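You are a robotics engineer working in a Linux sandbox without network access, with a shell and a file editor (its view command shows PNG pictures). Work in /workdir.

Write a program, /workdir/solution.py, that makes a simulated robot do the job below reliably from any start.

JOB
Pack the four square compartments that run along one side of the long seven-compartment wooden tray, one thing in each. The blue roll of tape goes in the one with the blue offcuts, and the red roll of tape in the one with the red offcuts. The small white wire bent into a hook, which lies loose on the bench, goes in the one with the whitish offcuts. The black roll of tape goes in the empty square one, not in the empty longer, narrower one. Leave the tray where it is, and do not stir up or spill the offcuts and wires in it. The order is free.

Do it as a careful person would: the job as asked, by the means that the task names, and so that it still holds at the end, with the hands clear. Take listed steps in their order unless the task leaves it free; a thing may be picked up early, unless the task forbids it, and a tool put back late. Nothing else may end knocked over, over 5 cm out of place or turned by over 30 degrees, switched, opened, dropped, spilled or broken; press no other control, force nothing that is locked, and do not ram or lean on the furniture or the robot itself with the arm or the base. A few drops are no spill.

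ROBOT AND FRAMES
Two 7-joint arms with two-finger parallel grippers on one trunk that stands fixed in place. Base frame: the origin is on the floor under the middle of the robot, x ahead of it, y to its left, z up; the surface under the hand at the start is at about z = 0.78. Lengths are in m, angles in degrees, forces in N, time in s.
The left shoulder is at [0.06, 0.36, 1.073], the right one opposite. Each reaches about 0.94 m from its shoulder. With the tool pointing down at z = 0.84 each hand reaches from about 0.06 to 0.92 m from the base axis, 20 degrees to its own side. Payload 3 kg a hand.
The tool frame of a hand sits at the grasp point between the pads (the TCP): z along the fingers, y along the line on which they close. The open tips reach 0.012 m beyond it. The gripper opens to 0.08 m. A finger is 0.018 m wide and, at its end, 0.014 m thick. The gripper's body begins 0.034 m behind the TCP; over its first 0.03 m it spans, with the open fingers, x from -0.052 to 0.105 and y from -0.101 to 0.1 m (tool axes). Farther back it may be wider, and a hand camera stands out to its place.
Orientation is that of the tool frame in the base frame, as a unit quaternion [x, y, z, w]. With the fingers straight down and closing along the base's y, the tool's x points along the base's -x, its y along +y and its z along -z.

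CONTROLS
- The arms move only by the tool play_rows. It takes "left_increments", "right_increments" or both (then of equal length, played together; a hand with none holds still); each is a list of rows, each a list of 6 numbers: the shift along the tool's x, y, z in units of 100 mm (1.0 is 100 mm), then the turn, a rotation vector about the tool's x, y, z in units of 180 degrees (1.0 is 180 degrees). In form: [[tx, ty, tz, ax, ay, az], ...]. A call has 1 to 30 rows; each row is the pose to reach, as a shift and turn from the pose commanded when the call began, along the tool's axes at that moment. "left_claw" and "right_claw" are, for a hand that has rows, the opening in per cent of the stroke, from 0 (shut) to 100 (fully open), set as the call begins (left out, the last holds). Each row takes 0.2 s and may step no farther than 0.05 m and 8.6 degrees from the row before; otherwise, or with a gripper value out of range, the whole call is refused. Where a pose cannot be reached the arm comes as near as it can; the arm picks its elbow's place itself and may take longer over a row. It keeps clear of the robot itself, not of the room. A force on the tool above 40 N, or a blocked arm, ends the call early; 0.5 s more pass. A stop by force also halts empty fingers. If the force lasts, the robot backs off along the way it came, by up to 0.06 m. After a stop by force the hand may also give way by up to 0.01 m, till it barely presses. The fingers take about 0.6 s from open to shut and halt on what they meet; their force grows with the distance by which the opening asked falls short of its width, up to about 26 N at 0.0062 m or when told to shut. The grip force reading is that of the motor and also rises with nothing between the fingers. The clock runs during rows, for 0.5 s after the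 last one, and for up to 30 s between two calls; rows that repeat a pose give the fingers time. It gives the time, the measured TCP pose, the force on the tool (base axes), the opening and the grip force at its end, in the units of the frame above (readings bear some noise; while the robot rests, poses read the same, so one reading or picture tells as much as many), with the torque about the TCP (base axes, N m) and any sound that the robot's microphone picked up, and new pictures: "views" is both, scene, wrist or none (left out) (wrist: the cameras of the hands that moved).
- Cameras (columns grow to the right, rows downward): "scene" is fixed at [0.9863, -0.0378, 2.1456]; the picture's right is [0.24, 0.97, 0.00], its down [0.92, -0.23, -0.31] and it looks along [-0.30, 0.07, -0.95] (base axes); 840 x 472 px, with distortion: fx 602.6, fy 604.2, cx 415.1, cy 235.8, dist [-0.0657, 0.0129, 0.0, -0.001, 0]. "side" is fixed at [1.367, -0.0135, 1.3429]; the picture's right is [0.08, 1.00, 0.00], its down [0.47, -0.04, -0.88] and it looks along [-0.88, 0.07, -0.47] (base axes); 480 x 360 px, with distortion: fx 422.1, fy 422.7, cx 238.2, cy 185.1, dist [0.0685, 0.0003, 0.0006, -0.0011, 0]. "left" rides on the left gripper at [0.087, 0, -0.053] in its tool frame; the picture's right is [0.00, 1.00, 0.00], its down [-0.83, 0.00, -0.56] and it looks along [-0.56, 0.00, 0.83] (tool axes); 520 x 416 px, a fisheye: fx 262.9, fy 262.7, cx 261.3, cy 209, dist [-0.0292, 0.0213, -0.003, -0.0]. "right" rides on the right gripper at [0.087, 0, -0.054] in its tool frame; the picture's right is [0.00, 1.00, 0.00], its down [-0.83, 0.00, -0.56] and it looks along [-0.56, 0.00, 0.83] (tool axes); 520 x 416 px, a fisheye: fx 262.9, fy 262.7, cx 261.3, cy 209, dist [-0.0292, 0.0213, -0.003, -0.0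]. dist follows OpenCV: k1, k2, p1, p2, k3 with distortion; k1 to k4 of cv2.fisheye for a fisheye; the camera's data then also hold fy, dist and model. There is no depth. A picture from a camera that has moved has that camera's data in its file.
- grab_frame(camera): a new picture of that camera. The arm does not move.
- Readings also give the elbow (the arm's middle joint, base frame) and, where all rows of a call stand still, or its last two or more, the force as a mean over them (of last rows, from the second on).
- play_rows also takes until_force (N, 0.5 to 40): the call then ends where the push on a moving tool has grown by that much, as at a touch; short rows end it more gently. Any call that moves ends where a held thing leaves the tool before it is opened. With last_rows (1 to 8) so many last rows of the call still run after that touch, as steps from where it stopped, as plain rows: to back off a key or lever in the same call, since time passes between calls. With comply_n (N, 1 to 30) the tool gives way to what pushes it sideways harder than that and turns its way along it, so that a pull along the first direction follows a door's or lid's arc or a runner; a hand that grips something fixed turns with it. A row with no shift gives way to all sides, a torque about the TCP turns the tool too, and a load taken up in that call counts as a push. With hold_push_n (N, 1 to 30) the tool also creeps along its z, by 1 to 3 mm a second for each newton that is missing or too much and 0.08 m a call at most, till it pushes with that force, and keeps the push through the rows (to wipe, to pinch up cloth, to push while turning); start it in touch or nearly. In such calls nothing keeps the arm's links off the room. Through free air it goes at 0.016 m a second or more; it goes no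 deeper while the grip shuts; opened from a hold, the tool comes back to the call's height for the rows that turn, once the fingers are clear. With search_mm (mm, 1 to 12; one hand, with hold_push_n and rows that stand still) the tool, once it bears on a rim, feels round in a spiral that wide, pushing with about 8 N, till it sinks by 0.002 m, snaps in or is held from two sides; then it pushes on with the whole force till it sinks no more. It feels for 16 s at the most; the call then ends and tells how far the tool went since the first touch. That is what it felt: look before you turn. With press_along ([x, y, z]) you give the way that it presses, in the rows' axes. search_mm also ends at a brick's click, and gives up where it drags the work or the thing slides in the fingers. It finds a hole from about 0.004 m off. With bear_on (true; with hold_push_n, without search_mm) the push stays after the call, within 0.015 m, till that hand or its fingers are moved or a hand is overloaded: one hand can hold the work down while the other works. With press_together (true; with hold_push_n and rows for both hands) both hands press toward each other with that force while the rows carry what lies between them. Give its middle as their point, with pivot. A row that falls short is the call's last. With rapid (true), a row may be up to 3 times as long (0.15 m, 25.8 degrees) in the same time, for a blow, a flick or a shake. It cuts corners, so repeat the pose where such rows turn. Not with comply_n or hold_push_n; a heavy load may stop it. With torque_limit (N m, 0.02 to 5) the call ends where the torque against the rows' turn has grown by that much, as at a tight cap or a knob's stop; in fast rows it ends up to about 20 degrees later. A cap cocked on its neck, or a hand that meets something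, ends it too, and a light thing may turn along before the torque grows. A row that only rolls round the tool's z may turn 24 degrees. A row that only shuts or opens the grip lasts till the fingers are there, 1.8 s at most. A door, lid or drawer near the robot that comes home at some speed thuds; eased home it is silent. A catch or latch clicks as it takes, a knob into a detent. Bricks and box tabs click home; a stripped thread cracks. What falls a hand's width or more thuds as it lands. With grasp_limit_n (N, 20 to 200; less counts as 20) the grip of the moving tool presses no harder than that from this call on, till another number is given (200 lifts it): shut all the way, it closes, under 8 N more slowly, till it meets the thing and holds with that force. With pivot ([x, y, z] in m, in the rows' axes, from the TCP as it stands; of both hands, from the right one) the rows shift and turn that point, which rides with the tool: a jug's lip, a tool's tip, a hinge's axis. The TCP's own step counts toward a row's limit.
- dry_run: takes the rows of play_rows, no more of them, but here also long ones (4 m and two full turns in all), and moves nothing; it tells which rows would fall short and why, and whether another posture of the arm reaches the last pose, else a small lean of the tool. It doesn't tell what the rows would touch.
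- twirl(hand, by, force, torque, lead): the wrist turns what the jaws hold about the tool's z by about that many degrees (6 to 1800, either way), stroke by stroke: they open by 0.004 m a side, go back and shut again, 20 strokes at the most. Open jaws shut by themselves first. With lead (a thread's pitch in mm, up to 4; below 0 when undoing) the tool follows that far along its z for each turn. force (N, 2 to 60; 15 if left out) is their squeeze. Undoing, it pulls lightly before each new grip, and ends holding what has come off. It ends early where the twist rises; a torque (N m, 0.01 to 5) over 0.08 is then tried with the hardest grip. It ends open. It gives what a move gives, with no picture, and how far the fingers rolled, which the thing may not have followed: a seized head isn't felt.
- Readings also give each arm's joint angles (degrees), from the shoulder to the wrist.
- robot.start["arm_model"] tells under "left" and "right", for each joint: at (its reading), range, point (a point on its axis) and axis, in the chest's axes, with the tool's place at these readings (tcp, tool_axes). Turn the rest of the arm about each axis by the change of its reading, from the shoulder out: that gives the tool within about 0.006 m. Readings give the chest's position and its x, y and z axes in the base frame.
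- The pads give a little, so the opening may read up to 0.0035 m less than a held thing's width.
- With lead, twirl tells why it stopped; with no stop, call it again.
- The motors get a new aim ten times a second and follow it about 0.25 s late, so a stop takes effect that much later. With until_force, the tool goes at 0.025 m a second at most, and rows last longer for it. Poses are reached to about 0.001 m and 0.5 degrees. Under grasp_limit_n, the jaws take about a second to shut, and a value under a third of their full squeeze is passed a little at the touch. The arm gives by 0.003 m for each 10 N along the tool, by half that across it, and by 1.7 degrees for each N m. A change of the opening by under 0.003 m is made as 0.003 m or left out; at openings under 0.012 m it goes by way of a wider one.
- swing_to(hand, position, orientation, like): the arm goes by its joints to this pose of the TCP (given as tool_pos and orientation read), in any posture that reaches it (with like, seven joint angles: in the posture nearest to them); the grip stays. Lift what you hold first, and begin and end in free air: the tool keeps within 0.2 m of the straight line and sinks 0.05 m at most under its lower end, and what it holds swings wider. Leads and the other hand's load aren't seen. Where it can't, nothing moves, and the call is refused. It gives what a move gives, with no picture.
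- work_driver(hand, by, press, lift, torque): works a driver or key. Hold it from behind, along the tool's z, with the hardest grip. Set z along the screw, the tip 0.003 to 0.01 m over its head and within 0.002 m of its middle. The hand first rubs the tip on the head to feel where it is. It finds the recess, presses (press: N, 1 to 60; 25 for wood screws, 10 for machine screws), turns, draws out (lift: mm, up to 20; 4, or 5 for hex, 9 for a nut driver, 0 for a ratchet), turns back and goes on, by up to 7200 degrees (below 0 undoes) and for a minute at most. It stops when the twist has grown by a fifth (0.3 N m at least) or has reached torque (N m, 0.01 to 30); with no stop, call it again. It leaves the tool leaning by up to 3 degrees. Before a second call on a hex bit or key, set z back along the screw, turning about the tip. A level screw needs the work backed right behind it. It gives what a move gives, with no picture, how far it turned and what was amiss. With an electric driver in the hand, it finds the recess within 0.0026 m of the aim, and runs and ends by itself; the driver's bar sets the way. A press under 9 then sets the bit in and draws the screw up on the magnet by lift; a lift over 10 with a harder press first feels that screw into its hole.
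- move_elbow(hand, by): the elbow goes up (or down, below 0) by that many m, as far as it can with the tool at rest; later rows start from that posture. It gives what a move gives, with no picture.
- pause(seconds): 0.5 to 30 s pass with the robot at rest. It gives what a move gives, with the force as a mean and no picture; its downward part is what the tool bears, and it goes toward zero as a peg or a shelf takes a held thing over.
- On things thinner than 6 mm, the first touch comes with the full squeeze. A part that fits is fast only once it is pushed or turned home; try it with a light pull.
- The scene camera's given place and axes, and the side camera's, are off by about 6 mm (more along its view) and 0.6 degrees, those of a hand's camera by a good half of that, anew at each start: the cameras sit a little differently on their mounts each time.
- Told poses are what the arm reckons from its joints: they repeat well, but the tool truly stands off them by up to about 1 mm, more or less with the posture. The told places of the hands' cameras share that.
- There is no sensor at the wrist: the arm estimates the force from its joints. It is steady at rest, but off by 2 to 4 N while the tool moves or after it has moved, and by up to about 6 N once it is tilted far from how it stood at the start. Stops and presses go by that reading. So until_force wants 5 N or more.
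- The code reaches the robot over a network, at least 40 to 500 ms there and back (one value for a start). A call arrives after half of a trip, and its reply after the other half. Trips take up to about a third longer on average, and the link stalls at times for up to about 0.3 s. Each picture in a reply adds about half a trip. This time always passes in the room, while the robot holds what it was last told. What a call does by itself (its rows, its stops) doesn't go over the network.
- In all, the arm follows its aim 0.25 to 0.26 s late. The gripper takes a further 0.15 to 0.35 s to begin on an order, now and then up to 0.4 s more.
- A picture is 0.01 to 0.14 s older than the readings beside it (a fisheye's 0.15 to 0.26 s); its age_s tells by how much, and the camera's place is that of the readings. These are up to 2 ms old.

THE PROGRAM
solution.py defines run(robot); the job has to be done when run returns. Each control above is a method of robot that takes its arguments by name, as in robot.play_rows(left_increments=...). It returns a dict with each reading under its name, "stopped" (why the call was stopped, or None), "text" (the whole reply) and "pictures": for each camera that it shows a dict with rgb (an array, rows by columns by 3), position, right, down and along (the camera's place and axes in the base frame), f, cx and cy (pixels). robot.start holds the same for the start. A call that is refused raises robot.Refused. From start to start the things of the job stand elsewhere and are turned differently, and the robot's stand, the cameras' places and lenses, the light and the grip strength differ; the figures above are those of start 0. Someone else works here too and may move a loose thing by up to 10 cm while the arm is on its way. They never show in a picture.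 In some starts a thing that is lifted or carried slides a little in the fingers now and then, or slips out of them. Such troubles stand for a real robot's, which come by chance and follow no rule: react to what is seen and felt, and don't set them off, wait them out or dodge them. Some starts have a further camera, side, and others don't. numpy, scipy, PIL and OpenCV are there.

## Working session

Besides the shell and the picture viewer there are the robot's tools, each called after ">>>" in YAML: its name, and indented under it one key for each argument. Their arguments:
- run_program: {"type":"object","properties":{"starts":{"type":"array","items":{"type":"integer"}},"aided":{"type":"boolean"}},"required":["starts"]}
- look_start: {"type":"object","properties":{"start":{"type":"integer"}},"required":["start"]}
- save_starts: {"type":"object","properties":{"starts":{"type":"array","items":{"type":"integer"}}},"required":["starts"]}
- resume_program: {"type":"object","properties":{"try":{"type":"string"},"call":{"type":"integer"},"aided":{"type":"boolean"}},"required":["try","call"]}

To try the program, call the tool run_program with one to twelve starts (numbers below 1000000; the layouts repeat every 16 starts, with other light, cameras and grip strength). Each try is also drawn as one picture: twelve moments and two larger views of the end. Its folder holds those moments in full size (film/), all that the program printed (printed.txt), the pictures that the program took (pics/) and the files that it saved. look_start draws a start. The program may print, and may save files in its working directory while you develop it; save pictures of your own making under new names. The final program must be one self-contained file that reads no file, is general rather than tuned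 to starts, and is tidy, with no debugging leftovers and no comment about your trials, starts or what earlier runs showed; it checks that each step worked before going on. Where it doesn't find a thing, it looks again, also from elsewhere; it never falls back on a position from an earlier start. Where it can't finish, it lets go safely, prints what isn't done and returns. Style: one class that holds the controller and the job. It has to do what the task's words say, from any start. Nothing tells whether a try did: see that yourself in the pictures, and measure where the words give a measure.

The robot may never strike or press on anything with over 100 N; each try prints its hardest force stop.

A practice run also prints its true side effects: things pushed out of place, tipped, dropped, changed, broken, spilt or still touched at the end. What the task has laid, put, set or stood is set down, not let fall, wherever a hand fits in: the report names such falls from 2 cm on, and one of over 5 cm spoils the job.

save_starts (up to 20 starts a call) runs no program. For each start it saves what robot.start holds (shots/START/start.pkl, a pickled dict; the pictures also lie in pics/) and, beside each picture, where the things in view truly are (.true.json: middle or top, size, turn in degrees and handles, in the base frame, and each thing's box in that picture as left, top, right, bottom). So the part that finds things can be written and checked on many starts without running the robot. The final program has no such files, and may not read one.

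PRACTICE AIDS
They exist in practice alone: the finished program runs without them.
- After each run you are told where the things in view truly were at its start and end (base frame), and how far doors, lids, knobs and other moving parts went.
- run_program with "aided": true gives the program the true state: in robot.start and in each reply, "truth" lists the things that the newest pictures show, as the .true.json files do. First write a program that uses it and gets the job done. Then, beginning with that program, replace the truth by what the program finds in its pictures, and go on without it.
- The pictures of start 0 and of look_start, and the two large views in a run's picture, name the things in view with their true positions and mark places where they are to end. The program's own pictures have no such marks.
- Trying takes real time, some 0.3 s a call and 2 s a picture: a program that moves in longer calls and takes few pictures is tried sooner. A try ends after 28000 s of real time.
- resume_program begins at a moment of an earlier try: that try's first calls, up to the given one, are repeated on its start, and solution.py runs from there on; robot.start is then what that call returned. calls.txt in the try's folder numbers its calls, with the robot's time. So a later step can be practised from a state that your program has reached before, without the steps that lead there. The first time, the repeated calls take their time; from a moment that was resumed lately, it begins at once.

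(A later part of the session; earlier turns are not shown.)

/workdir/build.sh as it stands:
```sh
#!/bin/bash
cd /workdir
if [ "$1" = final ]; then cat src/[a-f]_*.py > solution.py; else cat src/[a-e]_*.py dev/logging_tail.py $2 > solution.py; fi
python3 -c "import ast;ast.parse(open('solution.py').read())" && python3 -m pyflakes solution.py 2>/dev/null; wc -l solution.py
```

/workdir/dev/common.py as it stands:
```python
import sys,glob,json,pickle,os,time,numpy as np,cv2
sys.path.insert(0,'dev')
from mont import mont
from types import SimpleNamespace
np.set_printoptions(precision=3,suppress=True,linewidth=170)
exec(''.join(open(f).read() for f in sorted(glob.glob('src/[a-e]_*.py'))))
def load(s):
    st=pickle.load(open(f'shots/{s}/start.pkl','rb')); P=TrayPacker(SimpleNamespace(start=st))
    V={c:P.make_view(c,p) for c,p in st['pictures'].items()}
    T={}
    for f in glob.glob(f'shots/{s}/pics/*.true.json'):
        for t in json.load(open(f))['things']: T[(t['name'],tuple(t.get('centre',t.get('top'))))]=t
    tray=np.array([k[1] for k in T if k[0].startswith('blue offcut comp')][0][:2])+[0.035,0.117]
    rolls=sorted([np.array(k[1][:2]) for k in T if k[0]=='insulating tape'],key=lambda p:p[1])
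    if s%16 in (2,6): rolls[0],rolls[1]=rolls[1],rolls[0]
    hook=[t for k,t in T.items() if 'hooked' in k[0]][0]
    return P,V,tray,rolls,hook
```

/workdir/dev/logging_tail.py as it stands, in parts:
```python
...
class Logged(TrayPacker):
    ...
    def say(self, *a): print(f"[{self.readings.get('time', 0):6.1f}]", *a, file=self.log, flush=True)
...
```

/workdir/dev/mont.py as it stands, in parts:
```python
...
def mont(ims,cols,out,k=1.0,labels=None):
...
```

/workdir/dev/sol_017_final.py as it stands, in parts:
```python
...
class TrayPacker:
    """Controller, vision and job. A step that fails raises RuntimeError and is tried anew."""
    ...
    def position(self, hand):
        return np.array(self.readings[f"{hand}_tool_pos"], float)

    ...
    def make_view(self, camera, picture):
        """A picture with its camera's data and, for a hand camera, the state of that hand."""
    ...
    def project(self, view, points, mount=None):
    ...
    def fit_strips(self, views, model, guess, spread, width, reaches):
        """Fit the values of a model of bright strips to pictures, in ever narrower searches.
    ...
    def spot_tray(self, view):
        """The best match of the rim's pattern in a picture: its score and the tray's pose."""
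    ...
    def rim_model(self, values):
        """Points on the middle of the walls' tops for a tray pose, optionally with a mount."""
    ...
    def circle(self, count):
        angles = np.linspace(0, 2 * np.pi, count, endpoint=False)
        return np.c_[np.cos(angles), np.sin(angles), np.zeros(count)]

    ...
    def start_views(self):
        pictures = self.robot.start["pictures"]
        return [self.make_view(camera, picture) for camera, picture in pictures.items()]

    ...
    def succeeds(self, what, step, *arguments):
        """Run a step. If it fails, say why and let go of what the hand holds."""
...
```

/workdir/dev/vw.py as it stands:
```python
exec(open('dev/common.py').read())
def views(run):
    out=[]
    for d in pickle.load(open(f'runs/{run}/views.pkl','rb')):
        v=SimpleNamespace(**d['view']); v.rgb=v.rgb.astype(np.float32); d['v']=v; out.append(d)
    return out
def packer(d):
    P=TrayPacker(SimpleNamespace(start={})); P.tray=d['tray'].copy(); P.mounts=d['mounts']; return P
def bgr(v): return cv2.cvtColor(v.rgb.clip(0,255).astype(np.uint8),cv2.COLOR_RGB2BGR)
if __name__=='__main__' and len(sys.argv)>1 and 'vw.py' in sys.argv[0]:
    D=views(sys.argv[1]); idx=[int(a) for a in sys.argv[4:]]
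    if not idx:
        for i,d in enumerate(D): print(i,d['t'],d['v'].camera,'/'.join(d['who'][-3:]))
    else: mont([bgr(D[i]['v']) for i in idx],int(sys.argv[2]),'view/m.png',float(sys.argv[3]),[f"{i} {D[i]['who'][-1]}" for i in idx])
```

>>> run_program:
  starts: [115,117,118,124,127,128,129,130,132,135,136,137]

```text
start 115: the program ran to its end; ended at 246 s after 132 calls; force stops 0; side effects: none; picture: runs/017_start115/film.png
truly, at the start (base frame, m): insulating tape middle [0.746, 0.243, 0.789], turned -141.0 degrees; empty square compartment top [0.745, 0.065, 0.784], turned 0.0 degrees; hooked white wire middle [0.65, 0.036, 0.782], turned -179.0 degrees; white offcut compartment top [0.745, -0.015, 0.784], turned 0.0 degrees; insulating tape middle [0.575, -0.137, 0.789], turned 160.0 degrees; red offcut compartment top [0.745, -0.091, 0.784], turned 0.0 degrees; insulating tape middle [0.639, -0.272, 0.789], turned 137.0 degrees; blue offcut compartment top [0.745, -0.167, 0.784], turned 0.0 degrees; short blue wire middle [0.756, -0.162, 0.793], turned 74.0 degrees; red insulation offcut middle [0.747, -0.098, 0.792], turned 60.0 degrees; red insulation offcut middle [0.758, -0.105, 0.793], turned 96.0 degrees; short white wire middle [0.747, -0.074, 0.795], turned 34.0 degrees; long offcut tray middle [0.78, -0.05, 0.812], turned 0.0 degrees
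truly, at the end (base frame, m): insulating tape middle [0.745, 0.065, 0.793], turned -148.0 degrees; empty square compartment top [0.745, 0.065, 0.784], turned 0.0 degrees; hooked white wire middle [0.747, -0.024, 0.789], turned 88.0 degrees; white offcut compartment top [0.745, -0.015, 0.784], turned 0.0 degrees; insulating tape middle [0.746, -0.089, 0.805], turned 157.0 degrees; red offcut compartment top [0.745, -0.091, 0.784], turned 0.0 degrees; insulating tape middle [0.742, -0.166, 0.801], turned 135.0 degrees; blue offcut compartment top [0.745, -0.167, 0.784], turned 0.0 degrees
black roll: it is not lying where it was just seen
All four are packed.

start 117: the program ran to its end; ended at 233 s after 130 calls; force stops 0; side effects: none; picture: runs/017_start117/film.png
truly, at the start (base frame, m): insulating tape middle [0.534, 0.404, 0.789], turned -160.0 degrees; empty square compartment top [0.645, 0.065, 0.784], turned 0.0 degrees; hooked white wire middle [0.566, -0.028, 0.782], turned 174.0 degrees; white offcut compartment top [0.645, -0.014, 0.784], turned 0.0 degrees; insulating tape middle [0.479, -0.27, 0.789], turned 135.0 degrees; red offcut compartment top [0.645, -0.091, 0.784], turned 0.0 degrees; insulating tape middle [0.633, -0.341, 0.789], turned 84.0 degrees; blue offcut compartment top [0.645, -0.167, 0.784], turned 0.0 degrees; short blue wire middle [0.656, -0.162, 0.793], turned 74.0 degrees; red insulation offcut middle [0.658, -0.104, 0.793], turned 96.0 degrees; short white wire middle [0.647, -0.074, 0.795], turned 34.0 degrees; short white wire middle [0.724, -0.093, 0.818], turned 9.0 degrees; short white wire middle [0.725, -0.066, 0.833], turned 28.0 degrees; short white wire middle [0.711, -0.062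, 0.824], turned 71.0 degrees; short white wire middle [0.726, -0.052, 0.835], turned 55.0 degrees; short blue wire middle [0.711, -0.042, 0.83], turned 120.0 degrees
truly, at the end (base frame, m): insulating tape middle [0.645, 0.064, 0.793], turned -157.0 degrees; empty square compartment top [0.645, 0.065, 0.784], turned 0.0 degrees; hooked white wire middle [0.645, -0.024, 0.79], turned 90.0 degrees; white offcut compartment top [0.645, -0.014, 0.784], turned 0.0 degrees; insulating tape middle [0.645, -0.088, 0.805], turned 131.0 degrees; red offcut compartment top [0.645, -0.091, 0.784], turned 0.0 degrees; insulating tape middle [0.643, -0.166, 0.802], turned 82.0 degrees; blue offcut compartment top [0.645, -0.167, 0.784], turned 0.0 degrees; tall blue housing middle [0.765, 0.485, 0.812], turned -104.0 degrees; short red wire middle [0.745, -0.416, 0.782], turned -116.0 degrees
truly, parts that move: pliers handle turns from 0 (shut) to 30 (open) degrees: 0 at the start, 0 to 0 on the way, 0 at the end; tester power switch turns from -7 (shut) to 7 (open) degrees: -7 at the start, -7 to -7 on the way, -7 at the end
All four are packed.

start 118: the program ran to its end; ended at 236 s after 129 calls; force stops 0; side effects: none; picture: runs/017_start118/film.png
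truly, at the start (base frame, m): insulating tape middle [0.66, 0.208, 0.789], turned -85.0 degrees; empty square compartment top [0.695, 0.115, 0.784], turned 0.0 degrees; hooked white wire middle [0.617, 0.119, 0.782], turned 107.0 degrees; white offcut compartment top [0.695, 0.036, 0.784], turned 0.0 degrees; insulating tape middle [0.734, -0.262, 0.789], turned -145.0 degrees; red offcut compartment top [0.695, -0.041, 0.784], turned 0.0 degrees; insulating tape middle [0.565, -0.19, 0.789], turned -15.0 degrees; blue offcut compartment top [0.695, -0.117, 0.784], turned 0.0 degrees; white insulation offcut middle [0.704, 0.064, 0.789], turned -175.0 degrees; short green wire middle [0.757, 0.035, 0.823], turned 104.0 degrees; short blue wire middle [0.753, 0.03, 0.823], turned 69.0 degrees; short red wire middle [0.774, 0.045, 0.821], turned 43.0 degrees; short blue wire middle [0.758, 0.024, 0.829], turned 142.0 degrees; white insulation offcut middle [0.708, 0.045, 0.792], turned 59.0 degrees; short red wire middle [0.774, 0.04, 0.821], turned 88.0 degrees; short blue wire middle [0.764, 0.031, 0.827], turned 93.0 degrees
truly, at the end (base frame, m): insulating tape middle [0.692, 0.116, 0.793], turned -39.0 degrees; empty square compartment top [0.695, 0.115, 0.784], turned 0.0 degrees; hooked white wire middle [0.694, 0.026, 0.789], turned 91.0 degrees; white offcut compartment top [0.695, 0.036, 0.784], turned 0.0 degrees; insulating tape middle [0.695, -0.039, 0.805], turned 150.0 degrees; red offcut compartment top [0.695, -0.041, 0.784], turned 0.0 degrees; insulating tape middle [0.69, -0.115, 0.8], turned -20.0 degrees; blue offcut compartment top [0.695, -0.117, 0.784], turned 0.0 degrees
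All four are packed.

start 124: the program ran to its end; ended at 229 s after 137 calls; force stops 0; side effects: none; picture: runs/017_start124/film.png
truly, at the start (base frame, m): insulating tape middle [0.518, 0.34, 0.789], turned 48.0 degrees; empty square compartment top [0.645, 0.115, 0.784], turned 0.0 degrees; hooked white wire middle [0.556, -0.029, 0.782], turned 40.0 degrees; white offcut compartment top [0.645, 0.036, 0.784], turned 0.0 degrees; insulating tape middle [0.474, -0.151, 0.789], turned -20.0 degrees; red offcut compartment top [0.645, -0.041, 0.784], turned 0.0 degrees; insulating tape middle [0.619, -0.294, 0.789], turned -168.0 degrees; blue offcut compartment top [0.645, -0.117, 0.784], turned 0.0 degrees; short red wire middle [0.724, 0.045, 0.821], turned 43.0 degrees; short blue wire middle [0.703, 0.03, 0.823], turned 69.0 degrees; short red wire middle [0.724, 0.04, 0.821], turned 88.0 degrees; short blue wire middle [0.708, 0.024, 0.829], turned 142.0 degrees; cream surface socket middle [0.849, 0.208, 0.8], turned -84.0 degrees; short blue wire middle [0.719, 0.023, 0.828], turned 124.0 degrees; white insulation offcut middle [0.665, 0.046, 0.789], turned 73.0 degrees; short blue wire middle [0.713, 0.014, 0.831], turned 135.0 degrees
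truly, at the end (base frame, m): insulating tape middle [0.647, 0.116, 0.793], turned 48.0 degrees; empty square compartment top [0.645, 0.115, 0.784], turned 0.0 degrees; hooked white wire middle [0.663, 0.034, 0.789], turned 25.0 degrees; white offcut compartment top [0.645, 0.036, 0.784], turned 0.0 degrees; insulating tape middle [0.645, -0.039, 0.805], turned -27.0 degrees; red offcut compartment top [0.645, -0.041, 0.784], turned 0.0 degrees; insulating tape middle [0.645, -0.116, 0.803], turned -171.0 degrees; blue offcut compartment top [0.645, -0.117, 0.784], turned 0.0 degrees; tall blue housing middle [0.765, 0.535, 0.812], turned -104.0 degrees
truly, parts that move: pliers handle turns from 0 (shut) to 30 (open) degrees: 0 at the start, 0 to 0 on the way, 0 at the end
black roll: it is not lying where it was just seen
All four are packed.

start 127: the program ran to its end; ended at 229 s after 128 calls; force stops 0; side effects: none; picture: runs/017_start127/film.png
truly, at the start (base frame, m): insulating tape middle [0.697, 0.257, 0.789], turned -128.0 degrees; empty square compartment top [0.695, 0.115, 0.784], turned 0.0 degrees; hooked white wire middle [0.604, 0.087, 0.782], turned 4.0 degrees; white offcut compartment top [0.695, 0.036, 0.784], turned 0.0 degrees; insulating tape middle [0.593, -0.153, 0.789], turned -54.0 degrees; red offcut compartment top [0.695, -0.041, 0.784], turned 0.0 degrees; insulating tape middle [0.584, -0.317, 0.789], turned 170.0 degrees; blue offcut compartment top [0.695, -0.117, 0.784], turned 0.0 degrees; blue insulation offcut middle [0.698, -0.145, 0.786], turned 17.0 degrees; blue insulation offcut middle [0.705, -0.149, 0.786], turned 15.0 degrees; short blue wire middle [0.706, -0.112, 0.793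], turned 74.0 degrees; blue insulation offcut middle [0.698, -0.113, 0.79], turned 95.0 degrees; blue insulation offcut middle [0.68, -0.112, 0.786], turned -6.0 degrees; red insulation offcut middle [0.681, -0.059, 0.788], turned 122.0 degrees; red insulation offcut middle [0.704, -0.056, 0.791], turned 96.0 degrees; red insulation offcut middle [0.708, -0.054, 0.793], turned 96.0 degrees
truly, at the end (base frame, m): insulating tape middle [0.693, 0.115, 0.793], turned -67.0 degrees; empty square compartment top [0.695, 0.115, 0.784], turned 0.0 degrees; hooked white wire middle [0.711, 0.032, 0.789], turned 23.0 degrees; white offcut compartment top [0.695, 0.036, 0.784], turned 0.0 degrees; insulating tape middle [0.696, -0.038, 0.806], turned -57.0 degrees; red offcut compartment top [0.695, -0.041, 0.784], turned 0.0 degrees; insulating tape middle [0.691, -0.116, 0.801], turned 165.0 degrees; blue offcut compartment top [0.695, -0.117, 0.784], turned 0.0 degrees
All four are packed.

start 128: the program ran to its end; ended at 257 s after 125 calls; force stops 0; side effects: none; picture: runs/017_start128/film.png
truly, at the start (base frame, m): insulating tape middle [0.583, 0.424, 0.789], turned 52.0 degrees; empty square compartment top [0.695, 0.115, 0.784], turned 0.0 degrees; hooked white wire middle [0.517, 0.122, 0.782], turned -17.0 degrees; white offcut compartment top [0.695, 0.035, 0.784], turned 0.0 degrees; insulating tape middle [0.725, -0.242, 0.789], turned -175.0 degrees; red offcut compartment top [0.695, -0.041, 0.784], turned 0.0 degrees; insulating tape middle [0.539, -0.334, 0.789], turned -169.0 degrees; blue offcut compartment top [0.695, -0.117, 0.784], turned 0.0 degrees; short blue wire middle [0.745, 0.033, 0.82], turned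 99.0 degrees; short blue wire middle [0.758, 0.024, 0.829], turned 142.0 degrees; short green wire middle [0.757, 0.035, 0.823], turned 104.0 degrees; short blue wire middle [0.753, 0.03, 0.823], turned 69.0 degrees; short blue wire middle [0.764, 0.031, 0.827], turned 93.0 degrees; white insulation offcut middle [0.685, 0.056, 0.789], turned 45.0 degrees; short red wire middle [0.774, 0.044, 0.821], turned 43.0 degrees; short blue wire middle [0.763, 0.014, 0.831], turned 135.0 degrees
truly, at the end (base frame, m): insulating tape middle [0.695, 0.116, 0.793], turned 54.0 degrees; empty square compartment top [0.695, 0.115, 0.784], turned 0.0 degrees; hooked white wire middle [0.696, 0.043, 0.792], turned -87.0 degrees; white offcut compartment top [0.695, 0.035, 0.784], turned 0.0 degrees; insulating tape middle [0.696, -0.04, 0.805], turned 110.0 degrees; red offcut compartment top [0.695, -0.041, 0.784], turned 0.0 degrees; insulating tape middle [0.691, -0.116, 0.801], turned -173.0 degrees; blue offcut compartment top [0.695, -0.117, 0.784], turned 0.0 degrees
truly, parts that move: tester power switch turns from -7 (shut) to 7 (open) degrees: -7 at the start, -7 to -7 on the way, -7 at the end
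blue roll: it is not lying where it was just seen
All four are packed.

start 129: the program ran to its end; ended at 233 s after 131 calls; force stops 0; side effects: none; picture: runs/017_start129/film.png
truly, at the start (base frame, m): insulating tape middle [0.655, 0.399, 0.789], turned 162.0 degrees; empty square compartment top [0.645, 0.165, 0.784], turned 0.0 degrees; hooked white wire middle [0.501, 0.255, 0.782], turned -8.0 degrees; white offcut compartment top [0.645, 0.086, 0.784], turned 0.0 degrees; insulating tape middle [0.492, -0.107, 0.789], turned 101.0 degrees; red offcut compartment top [0.645, 0.009, 0.784], turned 0.0 degrees; insulating tape middle [0.51, -0.328, 0.789], turned -149.0 degrees; blue offcut compartment top [0.645, -0.067, 0.784], turned 0.0 degrees; short blue wire middle [0.656, -0.062, 0.793], turned 74.0 degrees; red insulation offcut middle [0.658, -0.004, 0.793], turned 96.0 degrees; short white wire middle [0.647, 0.026, 0.795], turned 34.0 degrees; short white wire middle [0.725, 0.034, 0.833], turned 28.0 degrees; short blue wire middle [0.708, 0.074, 0.829], turned 142.0 degrees; short white wire middle [0.726, 0.048, 0.835], turned 55.0 degrees; red insulation offcut middle [0.64, 0.042, 0.788], turned 4.0 degrees; short blue wire middle [0.704, 0.053, 0.823], turned 85.0 degrees
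truly, at the end (base frame, m): insulating tape middle [0.643, 0.165, 0.793], turned 160.0 degrees; empty square compartment top [0.645, 0.165, 0.784], turned 0.0 degrees; hooked white wire middle [0.662, 0.083, 0.789], turned 20.0 degrees; white offcut compartment top [0.645, 0.086, 0.784], turned 0.0 degrees; insulating tape middle [0.645, 0.011, 0.805], turned 98.0 degrees; red offcut compartment top [0.645, 0.009, 0.784], turned 0.0 degrees; insulating tape middle [0.639, -0.066, 0.8], turned -161.0 degrees; blue offcut compartment top [0.645, -0.067, 0.784], turned 0.0 degrees
truly, parts that move: pliers handle turns from 0 (shut) to 30 (open) degrees: 0 at the start, 0 to 0 on the way, 0 at the end
red roll: the left camera's views of the tray do not agree
All four are packed.

start 130: the program ran to its end; ended at 238 s after 114 calls; force stops 0; side effects: none; picture: runs/017_start130/film.png
truly, at the start (base frame, m): insulating tape middle [0.559, 0.405, 0.789], turned -161.0 degrees; empty square compartment top [0.695, 0.115, 0.784], turned 0.0 degrees; hooked white wire middle [0.622, 0.338, 0.782], turned -16.0 degrees; white offcut compartment top [0.695, 0.035, 0.784], turned 0.0 degrees; insulating tape middle [0.528, -0.3, 0.789], turned -41.0 degrees; red offcut compartment top [0.695, -0.041, 0.784], turned 0.0 degrees; insulating tape middle [0.525, -0.194, 0.789], turned 98.0 degrees; blue offcut compartment top [0.695, -0.117, 0.784], turned 0.0 degrees; short blue wire middle [0.706, -0.112, 0.793], turned 74.0 degrees; red insulation offcut middle [0.708, -0.055, 0.793], turned 96.0 degrees; long offcut tray middle [0.73, 0.0, 0.812], turned 0.0 degrees; short white wire middle [0.774, -0.044, 0.818], turned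 9.0 degrees; short white wire middle [0.775, -0.016, 0.833], turned 28.0 degrees; short blue wire middle [0.761, 0.008, 0.83], turned 120.0 degrees; short white wire middle [0.776, -0.002, 0.835], turned 55.0 degrees; short blue wire middle [0.763, 0.014, 0.831], turned 135.0 degrees
truly, at the end (base frame, m): insulating tape middle [0.694, 0.114, 0.793], turned -161.0 degrees; empty square compartment top [0.695, 0.115, 0.784], turned 0.0 degrees; hooked white wire middle [0.687, 0.036, 0.787], turned -92.0 degrees; white offcut compartment top [0.695, 0.035, 0.784], turned 0.0 degrees; insulating tape middle [0.696, -0.039, 0.805], turned -37.0 degrees; red offcut compartment top [0.695, -0.041, 0.784], turned 0.0 degrees; insulating tape middle [0.69, -0.115, 0.8], turned 90.0 degrees; blue offcut compartment top [0.695, -0.117, 0.784], turned 0.0 degrees
truly, parts that move: pliers handle turns from 0 (shut) to 30 (open) degrees: 0 at the start, 0 to 0 on the way, 0 at the end; tester power switch turns from -7 (shut) to 7 (open) degrees: -7 at the start, -7 to -7 on the way, -7 at the end
All four are packed.

start 132: the program ran to its end; ended at 224 s after 129 calls; force stops 0; side effects: none; picture: runs/017_start132/film.png
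truly, at the start (base frame, m): insulating tape middle [0.747, 0.352, 0.789], turned 80.0 degrees; empty square compartment top [0.745, 0.115, 0.784], turned 0.0 degrees; hooked white wire middle [0.551, 0.041, 0.782], turned 96.0 degrees; white offcut compartment top [0.745, 0.036, 0.784], turned 0.0 degrees; insulating tape middle [0.745, -0.247, 0.789], turned 137.0 degrees; red offcut compartment top [0.745, -0.041, 0.784], turned 0.0 degrees; insulating tape middle [0.679, -0.423, 0.789], turned 51.0 degrees; blue offcut compartment top [0.745, -0.117, 0.784], turned 0.0 degrees; blue insulation offcut middle [0.723, -0.118, 0.788], turned 144.0 degrees; blue insulation offcut middle [0.726, -0.123, 0.786], turned 36.0 degrees; blue insulation offcut middle [0.748, -0.145, 0.786], turned 17.0 degrees; blue insulation offcut middle [0.755, -0.149, 0.786], turned 15.0 degrees; blue insulation offcut middle [0.73, -0.112, 0.786], turned -6.0 degrees; blue insulation offcut middle [0.748, -0.113, 0.79], turned 95.0 degrees; short blue wire middle [0.756, -0.112, 0.793], turned 74.0 degrees; blue insulation offcut middle [0.756, -0.127, 0.786], turned 73.0 degrees
truly, at the end (base frame, m): insulating tape middle [0.744, 0.115, 0.793], turned 82.0 degrees; empty square compartment top [0.745, 0.115, 0.784], turned 0.0 degrees; hooked white wire middle [0.761, 0.033, 0.789], turned 23.0 degrees; white offcut compartment top [0.745, 0.036, 0.784], turned 0.0 degrees; insulating tape middle [0.745, -0.038, 0.805], turned 74.0 degrees; red offcut compartment top [0.745, -0.041, 0.784], turned 0.0 degrees; insulating tape middle [0.744, -0.117, 0.801], turned 57.0 degrees; blue offcut compartment top [0.745, -0.117, 0.784], turned 0.0 degrees
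truly, parts that move: pliers handle turns from 0 (shut) to 30 (open) degrees: 0 at the start, 0 to 0 on the way, 0 at the end
blue roll: it is not lying where it was just seen
All four are packed.

start 135: the program ran to its end; ended at 203 s after 118 calls; force stops 0; side effects: none; picture: runs/017_start135/film.png
truly, at the start (base frame, m): insulating tape middle [0.502, 0.309, 0.789], turned -178.0 degrees; empty square compartment top [0.695, 0.115, 0.784], turned 0.0 degrees; hooked white wire middle [0.517, 0.104, 0.782], turned -162.0 degrees; white offcut compartment top [0.695, 0.036, 0.784], turned 0.0 degrees; insulating tape middle [0.53, 0.03, 0.789], turned 119.0 degrees; red offcut compartment top [0.695, -0.041, 0.784], turned 0.0 degrees; insulating tape middle [0.573, -0.435, 0.789], turned 128.0 degrees; blue offcut compartment top [0.695, -0.117, 0.784], turned 0.0 degrees; blue insulation offcut middle [0.698, -0.145, 0.786], turned 17.0 degrees; blue insulation offcut middle [0.705, -0.149, 0.786], turned 15.0 degrees; blue insulation offcut middle [0.673, -0.118, 0.788], turned 144.0 degrees; blue insulation offcut middle [0.676, -0.123, 0.786], turned 36.0 degrees; short red wire middle [0.795, -0.366, 0.782], turned -116.0 degrees; blue insulation offcut middle [0.706, -0.127, 0.786], turned 73.0 degrees; short blue wire middle [0.706, -0.112, 0.793], turned 74.0 degrees; blue insulation offcut middle [0.68, -0.112, 0.786], turned -6.0 degrees
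truly, at the end (base frame, m): insulating tape middle [0.694, 0.115, 0.793], turned -180.0 degrees; empty square compartment top [0.695, 0.115, 0.784], turned 0.0 degrees; hooked white wire middle [0.677, 0.037, 0.788], turned -148.0 degrees; white offcut compartment top [0.695, 0.036, 0.784], turned 0.0 degrees; insulating tape middle [0.696, -0.04, 0.805], turned 123.0 degrees; red offcut compartment top [0.695, -0.041, 0.784], turned 0.0 degrees; insulating tape middle [0.691, -0.116, 0.801], turned 122.0 degrees; blue offcut compartment top [0.695, -0.117, 0.784], turned 0.0 degrees
truly, parts that move: pliers handle turns from 0 (shut) to 30 (open) degrees: 0 at the start, 0 to 0 on the way, 0 at the end
All four are packed.

start 136: the program ran to its end; ended at 217 s after 122 calls; force stops 0; side effects: none; picture: runs/017_start136/film.png
truly, at the start (base frame, m): insulating tape middle [0.585, 0.476, 0.789], turned 65.0 degrees; empty square compartment top [0.695, 0.115, 0.784], turned 0.0 degrees; hooked white wire middle [0.552, 0.248, 0.782], turned -26.0 degrees; white offcut compartment top [0.695, 0.036, 0.784], turned 0.0 degrees; insulating tape middle [0.57, -0.071, 0.789], turned 109.0 degrees; red offcut compartment top [0.695, -0.041, 0.784], turned 0.0 degrees; insulating tape middle [0.619, -0.226, 0.789], turned -103.0 degrees; blue offcut compartment top [0.695, -0.117, 0.784], turned 0.0 degrees; short blue wire middle [0.706, -0.112, 0.793], turned 74.0 degrees; red insulation offcut middle [0.697, -0.048, 0.792], turned 60.0 degrees; red insulation offcut middle [0.708, -0.054, 0.793], turned 96.0 degrees; short white wire middle [0.697, -0.024, 0.795], turned 34.0 degrees; red insulation offcut middle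 [0.711, -0.032, 0.797], turned 100.0 degrees; red insulation offcut middle [0.697, -0.016, 0.794], turned 21.0 degrees; short white wire middle [0.775, -0.016, 0.833], turned 28.0 degrees; short white wire middle [0.774, -0.043, 0.818], turned 9.0 degrees
truly, at the end (base frame, m): insulating tape middle [0.696, 0.115, 0.793], turned 59.0 degrees; empty square compartment top [0.695, 0.115, 0.784], turned 0.0 degrees; hooked white wire middle [0.696, 0.042, 0.792], turned -87.0 degrees; white offcut compartment top [0.695, 0.036, 0.784], turned 0.0 degrees; insulating tape middle [0.696, -0.04, 0.805], turned 107.0 degrees; red offcut compartment top [0.695, -0.041, 0.784], turned 0.0 degrees; insulating tape middle [0.693, -0.118, 0.8], turned 73.0 degrees; blue offcut compartment top [0.695, -0.117, 0.784], turned 0.0 degrees
truly, parts that move: tester power switch turns from -7 (shut) to 7 (open) degrees: -7 at the start, -7 to -7 on the way, -7 at the end
blue roll: it is not lying where it was just seen
All four are packed.

start 137: the program ran to its end; ended at 236 s after 124 calls; force stops 0; side effects: none; picture: runs/017_start137/film.png
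truly, at the start (base frame, m): insulating tape middle [0.524, 0.43, 0.789], turned -120.0 degrees; empty square compartment top [0.695, 0.115, 0.784], turned 0.0 degrees; hooked white wire middle [0.5, 0.073, 0.782], turned 91.0 degrees; white offcut compartment top [0.695, 0.036, 0.784], turned 0.0 degrees; insulating tape middle [0.578, -0.029, 0.789], turned 164.0 degrees; red offcut compartment top [0.695, -0.041, 0.784], turned 0.0 degrees; insulating tape middle [0.69, -0.402, 0.789], turned 118.0 degrees; blue offcut compartment top [0.695, -0.117, 0.784], turned 0.0 degrees; short blue wire middle [0.706, -0.112, 0.793], turned 74.0 degrees; short white wire middle [0.775, -0.016, 0.833], turned 28.0 degrees; short blue wire middle [0.785, -0.013, 0.832], turned 124.0 degrees; short white wire middle [0.776, -0.002, 0.835], turned 55.0 degrees; red insulation offcut middle [0.693, -0.04, 0.792], turned 35.0 degrees; short blue wire middle [0.761, 0.008, 0.83], turned 120.0 degrees; short white wire middle [0.697, -0.024, 0.795], turned 34.0 degrees; short blue wire middle [0.763, 0.014, 0.831], turned 135.0 degrees
truly, at the end (base frame, m): insulating tape middle [0.694, 0.115, 0.793], turned -119.0 degrees; empty square compartment top [0.695, 0.115, 0.784], turned 0.0 degrees; hooked white wire middle [0.712, 0.034, 0.789], turned 22.0 degrees; white offcut compartment top [0.695, 0.036, 0.784], turned 0.0 degrees; insulating tape middle [0.695, -0.04, 0.805], turned 160.0 degrees; red offcut compartment top [0.695, -0.041, 0.784], turned 0.0 degrees; insulating tape middle [0.692, -0.117, 0.8], turned 118.0 degrees; blue offcut compartment top [0.695, -0.117, 0.784], turned 0.0 degrees
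truly, parts that move: pliers handle turns from 0 (shut) to 30 (open) degrees: 0 at the start, 0 to 0 on the way, 0 at the end; tester power switch turns from -7 (shut) to 7 (open) degrees: -7 at the start, -7 to -7 on the way, -7 at the end
blue roll: it is not lying where it was just seen
All four are packed.
```

```bash
cd /workdir && md5sum solution.py dev/sol_017_final.py && ls runs/017_start129 runs/017_start129/pics | head -90 && cat runs/017_start129/printed.txt
```

```text
ac36105c8f8b890c2c8c21c72ce60b08  solution.py
ac36105c8f8b890c2c8c21c72ce60b08  dev/sol_017_final.py
runs/017_start129:
calls.txt
film
film.png
pics
printed.txt
solution.py

runs/017_start129/pics:
000_left.json
000_left.png
000_right.json
000_right.png
000_scene.json
000_scene.png
000_side.json
000_side.png
004_right.json
004_right.png
006_right.json
006_right.png
009_right.json
009_right.png
011_right.json
011_right.png
014_right.json
014_right.png
016_right.json
016_right.png
019_right.json
019_right.png
021_right.json
021_right.png
023_right.json
023_right.png
036_right.json
036_right.png
046_right.json
046_right.png
050_left.json
050_left.png
052_left.json
052_left.png
054_left.json
054_left.png
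057_left.json
057_left.png
059_left.json
059_left.png
062_left.json
062_left.png
065_left.json
065_left.png
067_left.json
067_left.png
069_left.json
069_left.png
072_left.json
072_left.png
074_left.json
074_left.png
077_left.json
077_left.png
080_left.json
080_left.png
082_left.json
082_left.png
084_left.json
084_left.png
094_left.json
094_left.png
104_left.json
104_left.png
106_left.json
106_left.png
108_left.json
108_left.png
110_left.json
110_left.png
122_left.json
122_left.png
131_left.json
131_left.png
133_left.json
133_left.png
135_left.json
135_left.png
137_left.json
137_left.png
148_left.json
red roll: the left camera's views of the tray do not agree
All four are packed.
```

View /workdir/runs/017_start129/film.png

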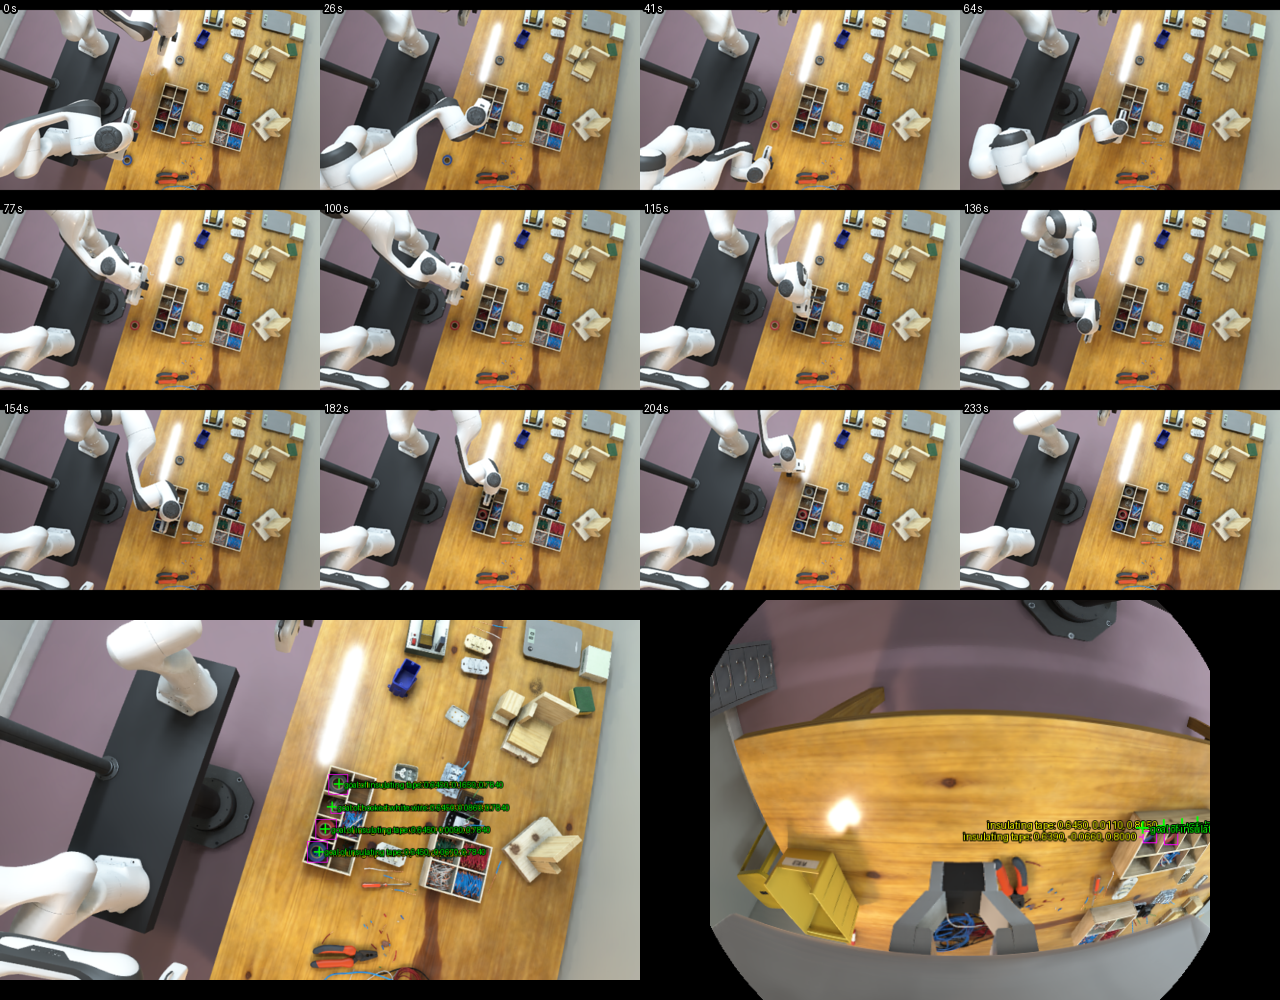

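```bash
cd /workdir && cat runs/017_start129/pics/050_left.json; cat > dev/t_cal.py <<'EOF'
exec(open('dev/vw.py').read())
from PIL import Image
def view_of(P,path,gap=0.08):
    j=json.load(open(path+'.json')); j=j.get('camera',j) if isinstance(j.get('camera'),dict) else j
    j['rgb']=np.array(Image.open(path+'.png').convert('RGB'))
    v=P.make_view('x',j); v.camera=path.split('_')[-1]
    Ct=np.array([[0,1,0],[-0.83,0,-0.56],[-0.56,0,0.83]]); Ct/=np.linalg.norm(Ct,axis=1,keepdims=True)
    R=Rotation.from_matrix(v.axes.T@Ct)
    v.tool=(v.position-R.apply([0.087,0,-0.053]),R,gap)
    return v
if __name__=='__main__':
    P=TrayPacker(SimpleNamespace(start={})); P.tray=np.array([0.68,0.05,0.8422,0.])
    tiles=[];labs=[]
    for ids in ((50,52,54,57,59,62),(65,67,69,72,74,77)):
        V=[view_of(P,f'runs/017_start129/pics/{i:03d}_left') for i in ids]
        sp=[P.spot_tray(v) for v in V[1:3]]; print(sp)
        tray=max(sp,key=lambda m:m[0])[1]
        vals,sh=P.fit_strips(V,P.rim_model,np.r_[tray,np.zeros(6)],np.r_[0.02,0.02,0.003,3,P.MOUNT_SPREAD],P.WALL_WIDTH,(0.014,0.008,0.004,0.002))
        print(np.round(vals,4).tolist(),np.round(sh,2))
        pts,_,m=P.rim_model(vals)
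        for v,s,i in zip(V,sh,ids):
            im=bgr(v)
            for p in P.project(v,pts,m): cv2.circle(im,tuple(np.round(p).astype(int)),1,(0,255,0),-1)
            tiles.append(im); labs.append(f'{i} {s:.2f}'); print(i,v.tool[0])
    mont(tiles[:6],3,'view/m.png',1.0,labs[:6])
EOF
python3 dev/t_cal.py
```

```text
{"position": [0.4091, 0.1005, 1.0351], "right": [0.0006, 1.0, 0.001], "down": [0.5142, -0.0011, 0.8577], "along": [0.8577, 0.0, -0.5142], "f": 262.9, "cx": 261.3, "cy": 209.0, "fy": 262.7, "dist": [-0.0292, 0.0213, -0.003, -0.0], "model": "fisheye", "age_s": 0.238}[(np.float32(0.90532345), array([0.68 , 0.05 , 0.842, 0.   ])), (np.float32(0.7955631), array([0.685, 0.05 , 0.842, 0.   ]))]
[0.6793, 0.0494, 0.8437, -0.4327, 0.0011, -0.0024, -0.0005, -0.0035, -0.0005, 0.0071] [0.97 0.54 0.97 0.92 1.   1.01]
50 [0.51  0.1   1.024]
52 [0.612 0.052 1.003]
54 [0.631 0.131 0.954]
57 [0.642 0.099 0.973]
59 [0.619 0.13  0.994]
62 [0.658 0.088 0.963]
[(np.float32(0.8886094), array([0.682, 0.05 , 0.842, 0.   ])), (np.float32(0.80404204), array([0.685, 0.05 , 0.842, 0.   ]))]
[0.68, 0.0498, 0.8425, -0.0509, 0.0005, -0.0026, 0.0008, -0.0007, 0.0033, 0.0016] [0.96 1.   0.98 0.97 1.   0.99]
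65 [0.511 0.101 1.024]
67 [0.611 0.05  1.004]
69 [0.631 0.131 0.953]
72 [0.641 0.099 0.973]
74 [0.619 0.129 0.993]
77 [0.658 0.089 0.963]
```

View /workdir/view/m.png

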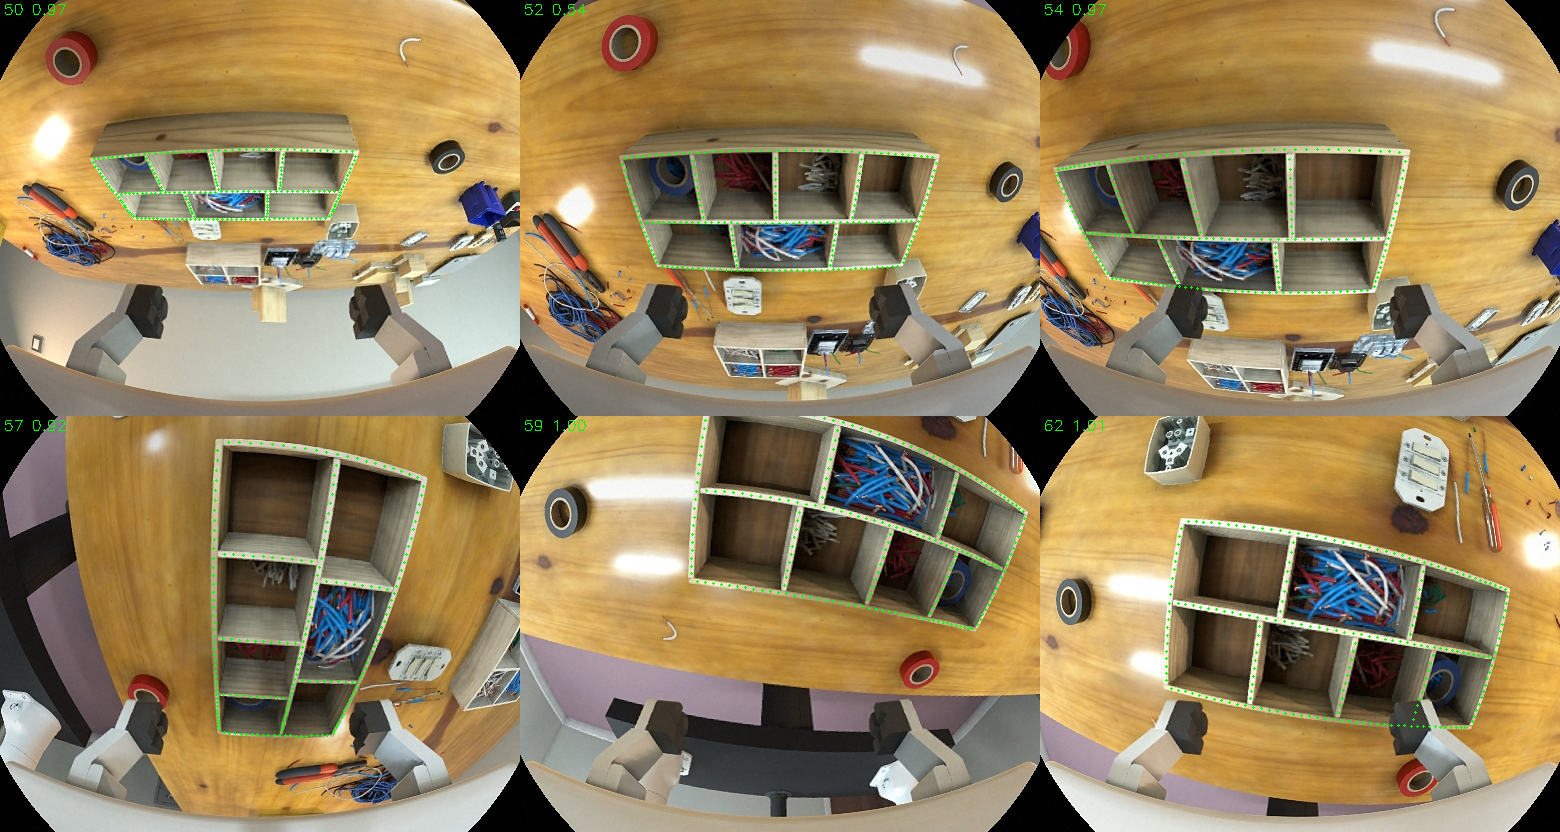

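```bash
cd /workdir && cat > dev/x_settle.py <<'EOF'

class Probe(Logged):
    def look(self, camera):
        p0 = self.position(camera)
        a = TrayPacker.look(self, camera)
        self.robot.pause(seconds=1.0)
        b = TrayPacker.look(self, camera)
        g = [cv2.GaussianBlur(v.rgb[20:270, 60:460, 1], (0, 0), 1.0) for v in (a, b)]
        w = np.eye(2, 3, dtype=np.float32)
        cv2.findTransformECC(g[0], g[1], w, cv2.MOTION_TRANSLATION, (3, 50, 1e-6), None, 1)
        self.say('probe', camera, 'px', w[:, 2].round(2), 'told mm', ((b.position - a.position) * 1000).round(2),
                 'deg', np.degrees(np.linalg.norm(b.axes - a.axes) / 1.414).round(3))
        return a
def run(robot):
    p = Probe(robot); p.saved = []; p.log = open('log.txt', 'w')
    p.succeeds('t', p.get_bearings, p.start_views())
    for hand in ('left', 'left', 'right'):
        p.succeeds('c', p.calibrate, hand)
EOF
./build.sh dev dev/x_settle.py
```

```text
964 solution.py
```

>>> run_program:
  starts: [129,10]

```text
start 129: the program ran to its end; ended at 146 s after 99 calls; force stops 0; side effects: none; picture: runs/018_start129/film.png
truly, at the start (base frame, m): insulating tape middle [0.655, 0.399, 0.789], turned 162.0 degrees; empty square compartment top [0.645, 0.165, 0.784], turned 0.0 degrees; hooked white wire middle [0.501, 0.255, 0.782], turned -8.0 degrees; white offcut compartment top [0.645, 0.086, 0.784], turned 0.0 degrees; insulating tape middle [0.492, -0.107, 0.789], turned 101.0 degrees; red offcut compartment top [0.645, 0.009, 0.784], turned 0.0 degrees; insulating tape middle [0.51, -0.328, 0.789], turned -149.0 degrees; blue offcut compartment top [0.645, -0.067, 0.784], turned 0.0 degrees; short blue wire middle [0.656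, -0.062, 0.793], turned 74.0 degrees; red insulation offcut middle [0.658, -0.004, 0.793], turned 96.0 degrees; short white wire middle [0.647, 0.026, 0.795], turned 34.0 degrees; short white wire middle [0.725, 0.034, 0.833], turned 28.0 degrees; short blue wire middle [0.708, 0.074, 0.829], turned 142.0 degrees; short white wire middle [0.726, 0.048, 0.835], turned 55.0 degrees; red insulation offcut middle [0.64, 0.042, 0.788], turned 4.0 degrees; short blue wire middle [0.704, 0.053, 0.823], turned 85.0 degrees
truly, at the end (base frame, m): insulating tape middle [0.655, 0.399, 0.789], turned 162.0 degrees; empty square compartment top [0.645, 0.165, 0.784], turned 0.0 degrees; hooked white wire middle [0.501, 0.255, 0.782], turned -8.0 degrees; white offcut compartment top [0.645, 0.086, 0.784], turned 0.0 degrees; insulating tape middle [0.492, -0.107, 0.789], turned 101.0 degrees; red offcut compartment top [0.645, 0.009, 0.784], turned 0.0 degrees; insulating tape middle [0.51, -0.328, 0.789], turned -149.0 degrees; blue offcut compartment top [0.645, -0.067, 0.784], turned 0.0 degrees; short white wire middle [0.725, 0.034, 0.833], turned 28.0 degrees; short white wire middle [0.726, 0.048, 0.835], turned 55.0 degrees; short white wire middle [0.717, 0.03, 0.826], turned 71.0 degrees; short blue wire middle [0.711, 0.047, 0.828], turned 66.0 degrees; short blue wire middle [0.711, 0.058, 0.83], turned 120.0 degrees; short blue wire middle [0.69, 0.037, 0.818], turned 90.0 degrees; short white wire middle [0.711, 0.038, 0.824], turned 71.0 degrees; short blue wire middle [0.7, 0.057, 0.824], turned 77.0 degrees

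start 10: the program ran to its end; ended at 147 s after 99 calls; force stops 0; side effects: none; picture: runs/018_start10/film.png
truly, at the start (base frame, m): insulating tape middle [0.62, 0.405, 0.789], turned -112.0 degrees; empty square compartment top [0.695, 0.065, 0.784], turned 0.0 degrees; hooked white wire middle [0.536, 0.288, 0.782], turned 159.0 degrees; white offcut compartment top [0.695, -0.015, 0.784], turned 0.0 degrees; insulating tape middle [0.572, -0.037, 0.789], turned 116.0 degrees; red offcut compartment top [0.695, -0.091, 0.784], turned 0.0 degrees; insulating tape middle [0.723, -0.278, 0.789], turned 55.0 degrees; blue offcut compartment top [0.695, -0.167, 0.784], turned 0.0 degrees; blue insulation offcut middle [0.673, -0.168, 0.788], turned 144.0 degrees; blue insulation offcut middle [0.676, -0.173, 0.786], turned 36.0 degrees; blue insulation offcut middle [0.68, -0.163, 0.786], turned -6.0 degrees; blue insulation offcut middle [0.693, -0.163, 0.79], turned 89.0 degrees; red insulation offcut middle [0.681, -0.109, 0.788], turned 122.0 degrees; blue insulation offcut middle [0.698, -0.164, 0.79], turned 95.0 degrees; short blue wire middle [0.706, -0.162, 0.793], turned 74.0 degrees; blue insulation offcut middle [0.698, -0.195, 0.786], turned 17.0 degrees
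truly, at the end (base frame, m): insulating tape middle [0.62, 0.405, 0.789], turned -112.0 degrees; empty square compartment top [0.695, 0.065, 0.784], turned 0.0 degrees; hooked white wire middle [0.536, 0.288, 0.782], turned 159.0 degrees; white offcut compartment top [0.695, -0.015, 0.784], turned 0.0 degrees; insulating tape middle [0.572, -0.037, 0.789], turned 116.0 degrees; red offcut compartment top [0.695, -0.091, 0.784], turned 0.0 degrees; insulating tape middle [0.723, -0.278, 0.789], turned 55.0 degrees; blue offcut compartment top [0.695, -0.167, 0.784], turned 0.0 degrees; short white wire middle [0.775, -0.066, 0.833], turned 28.0 degrees; short white wire middle [0.776, -0.052, 0.835], turned 55.0 degrees; short white wire middle [0.767, -0.07, 0.826], turned 71.0 degrees; short blue wire middle [0.761, -0.053, 0.828], turned 66.0 degrees; short blue wire middle [0.761, -0.042, 0.83], turned 120.0 degrees; short blue wire middle [0.74, -0.063, 0.818], turned 90.0 degrees; short white wire middle [0.761, -0.062, 0.824], turned 71.0 degrees; short blue wire middle [0.75, -0.043, 0.824], turned 77.0 degrees
```

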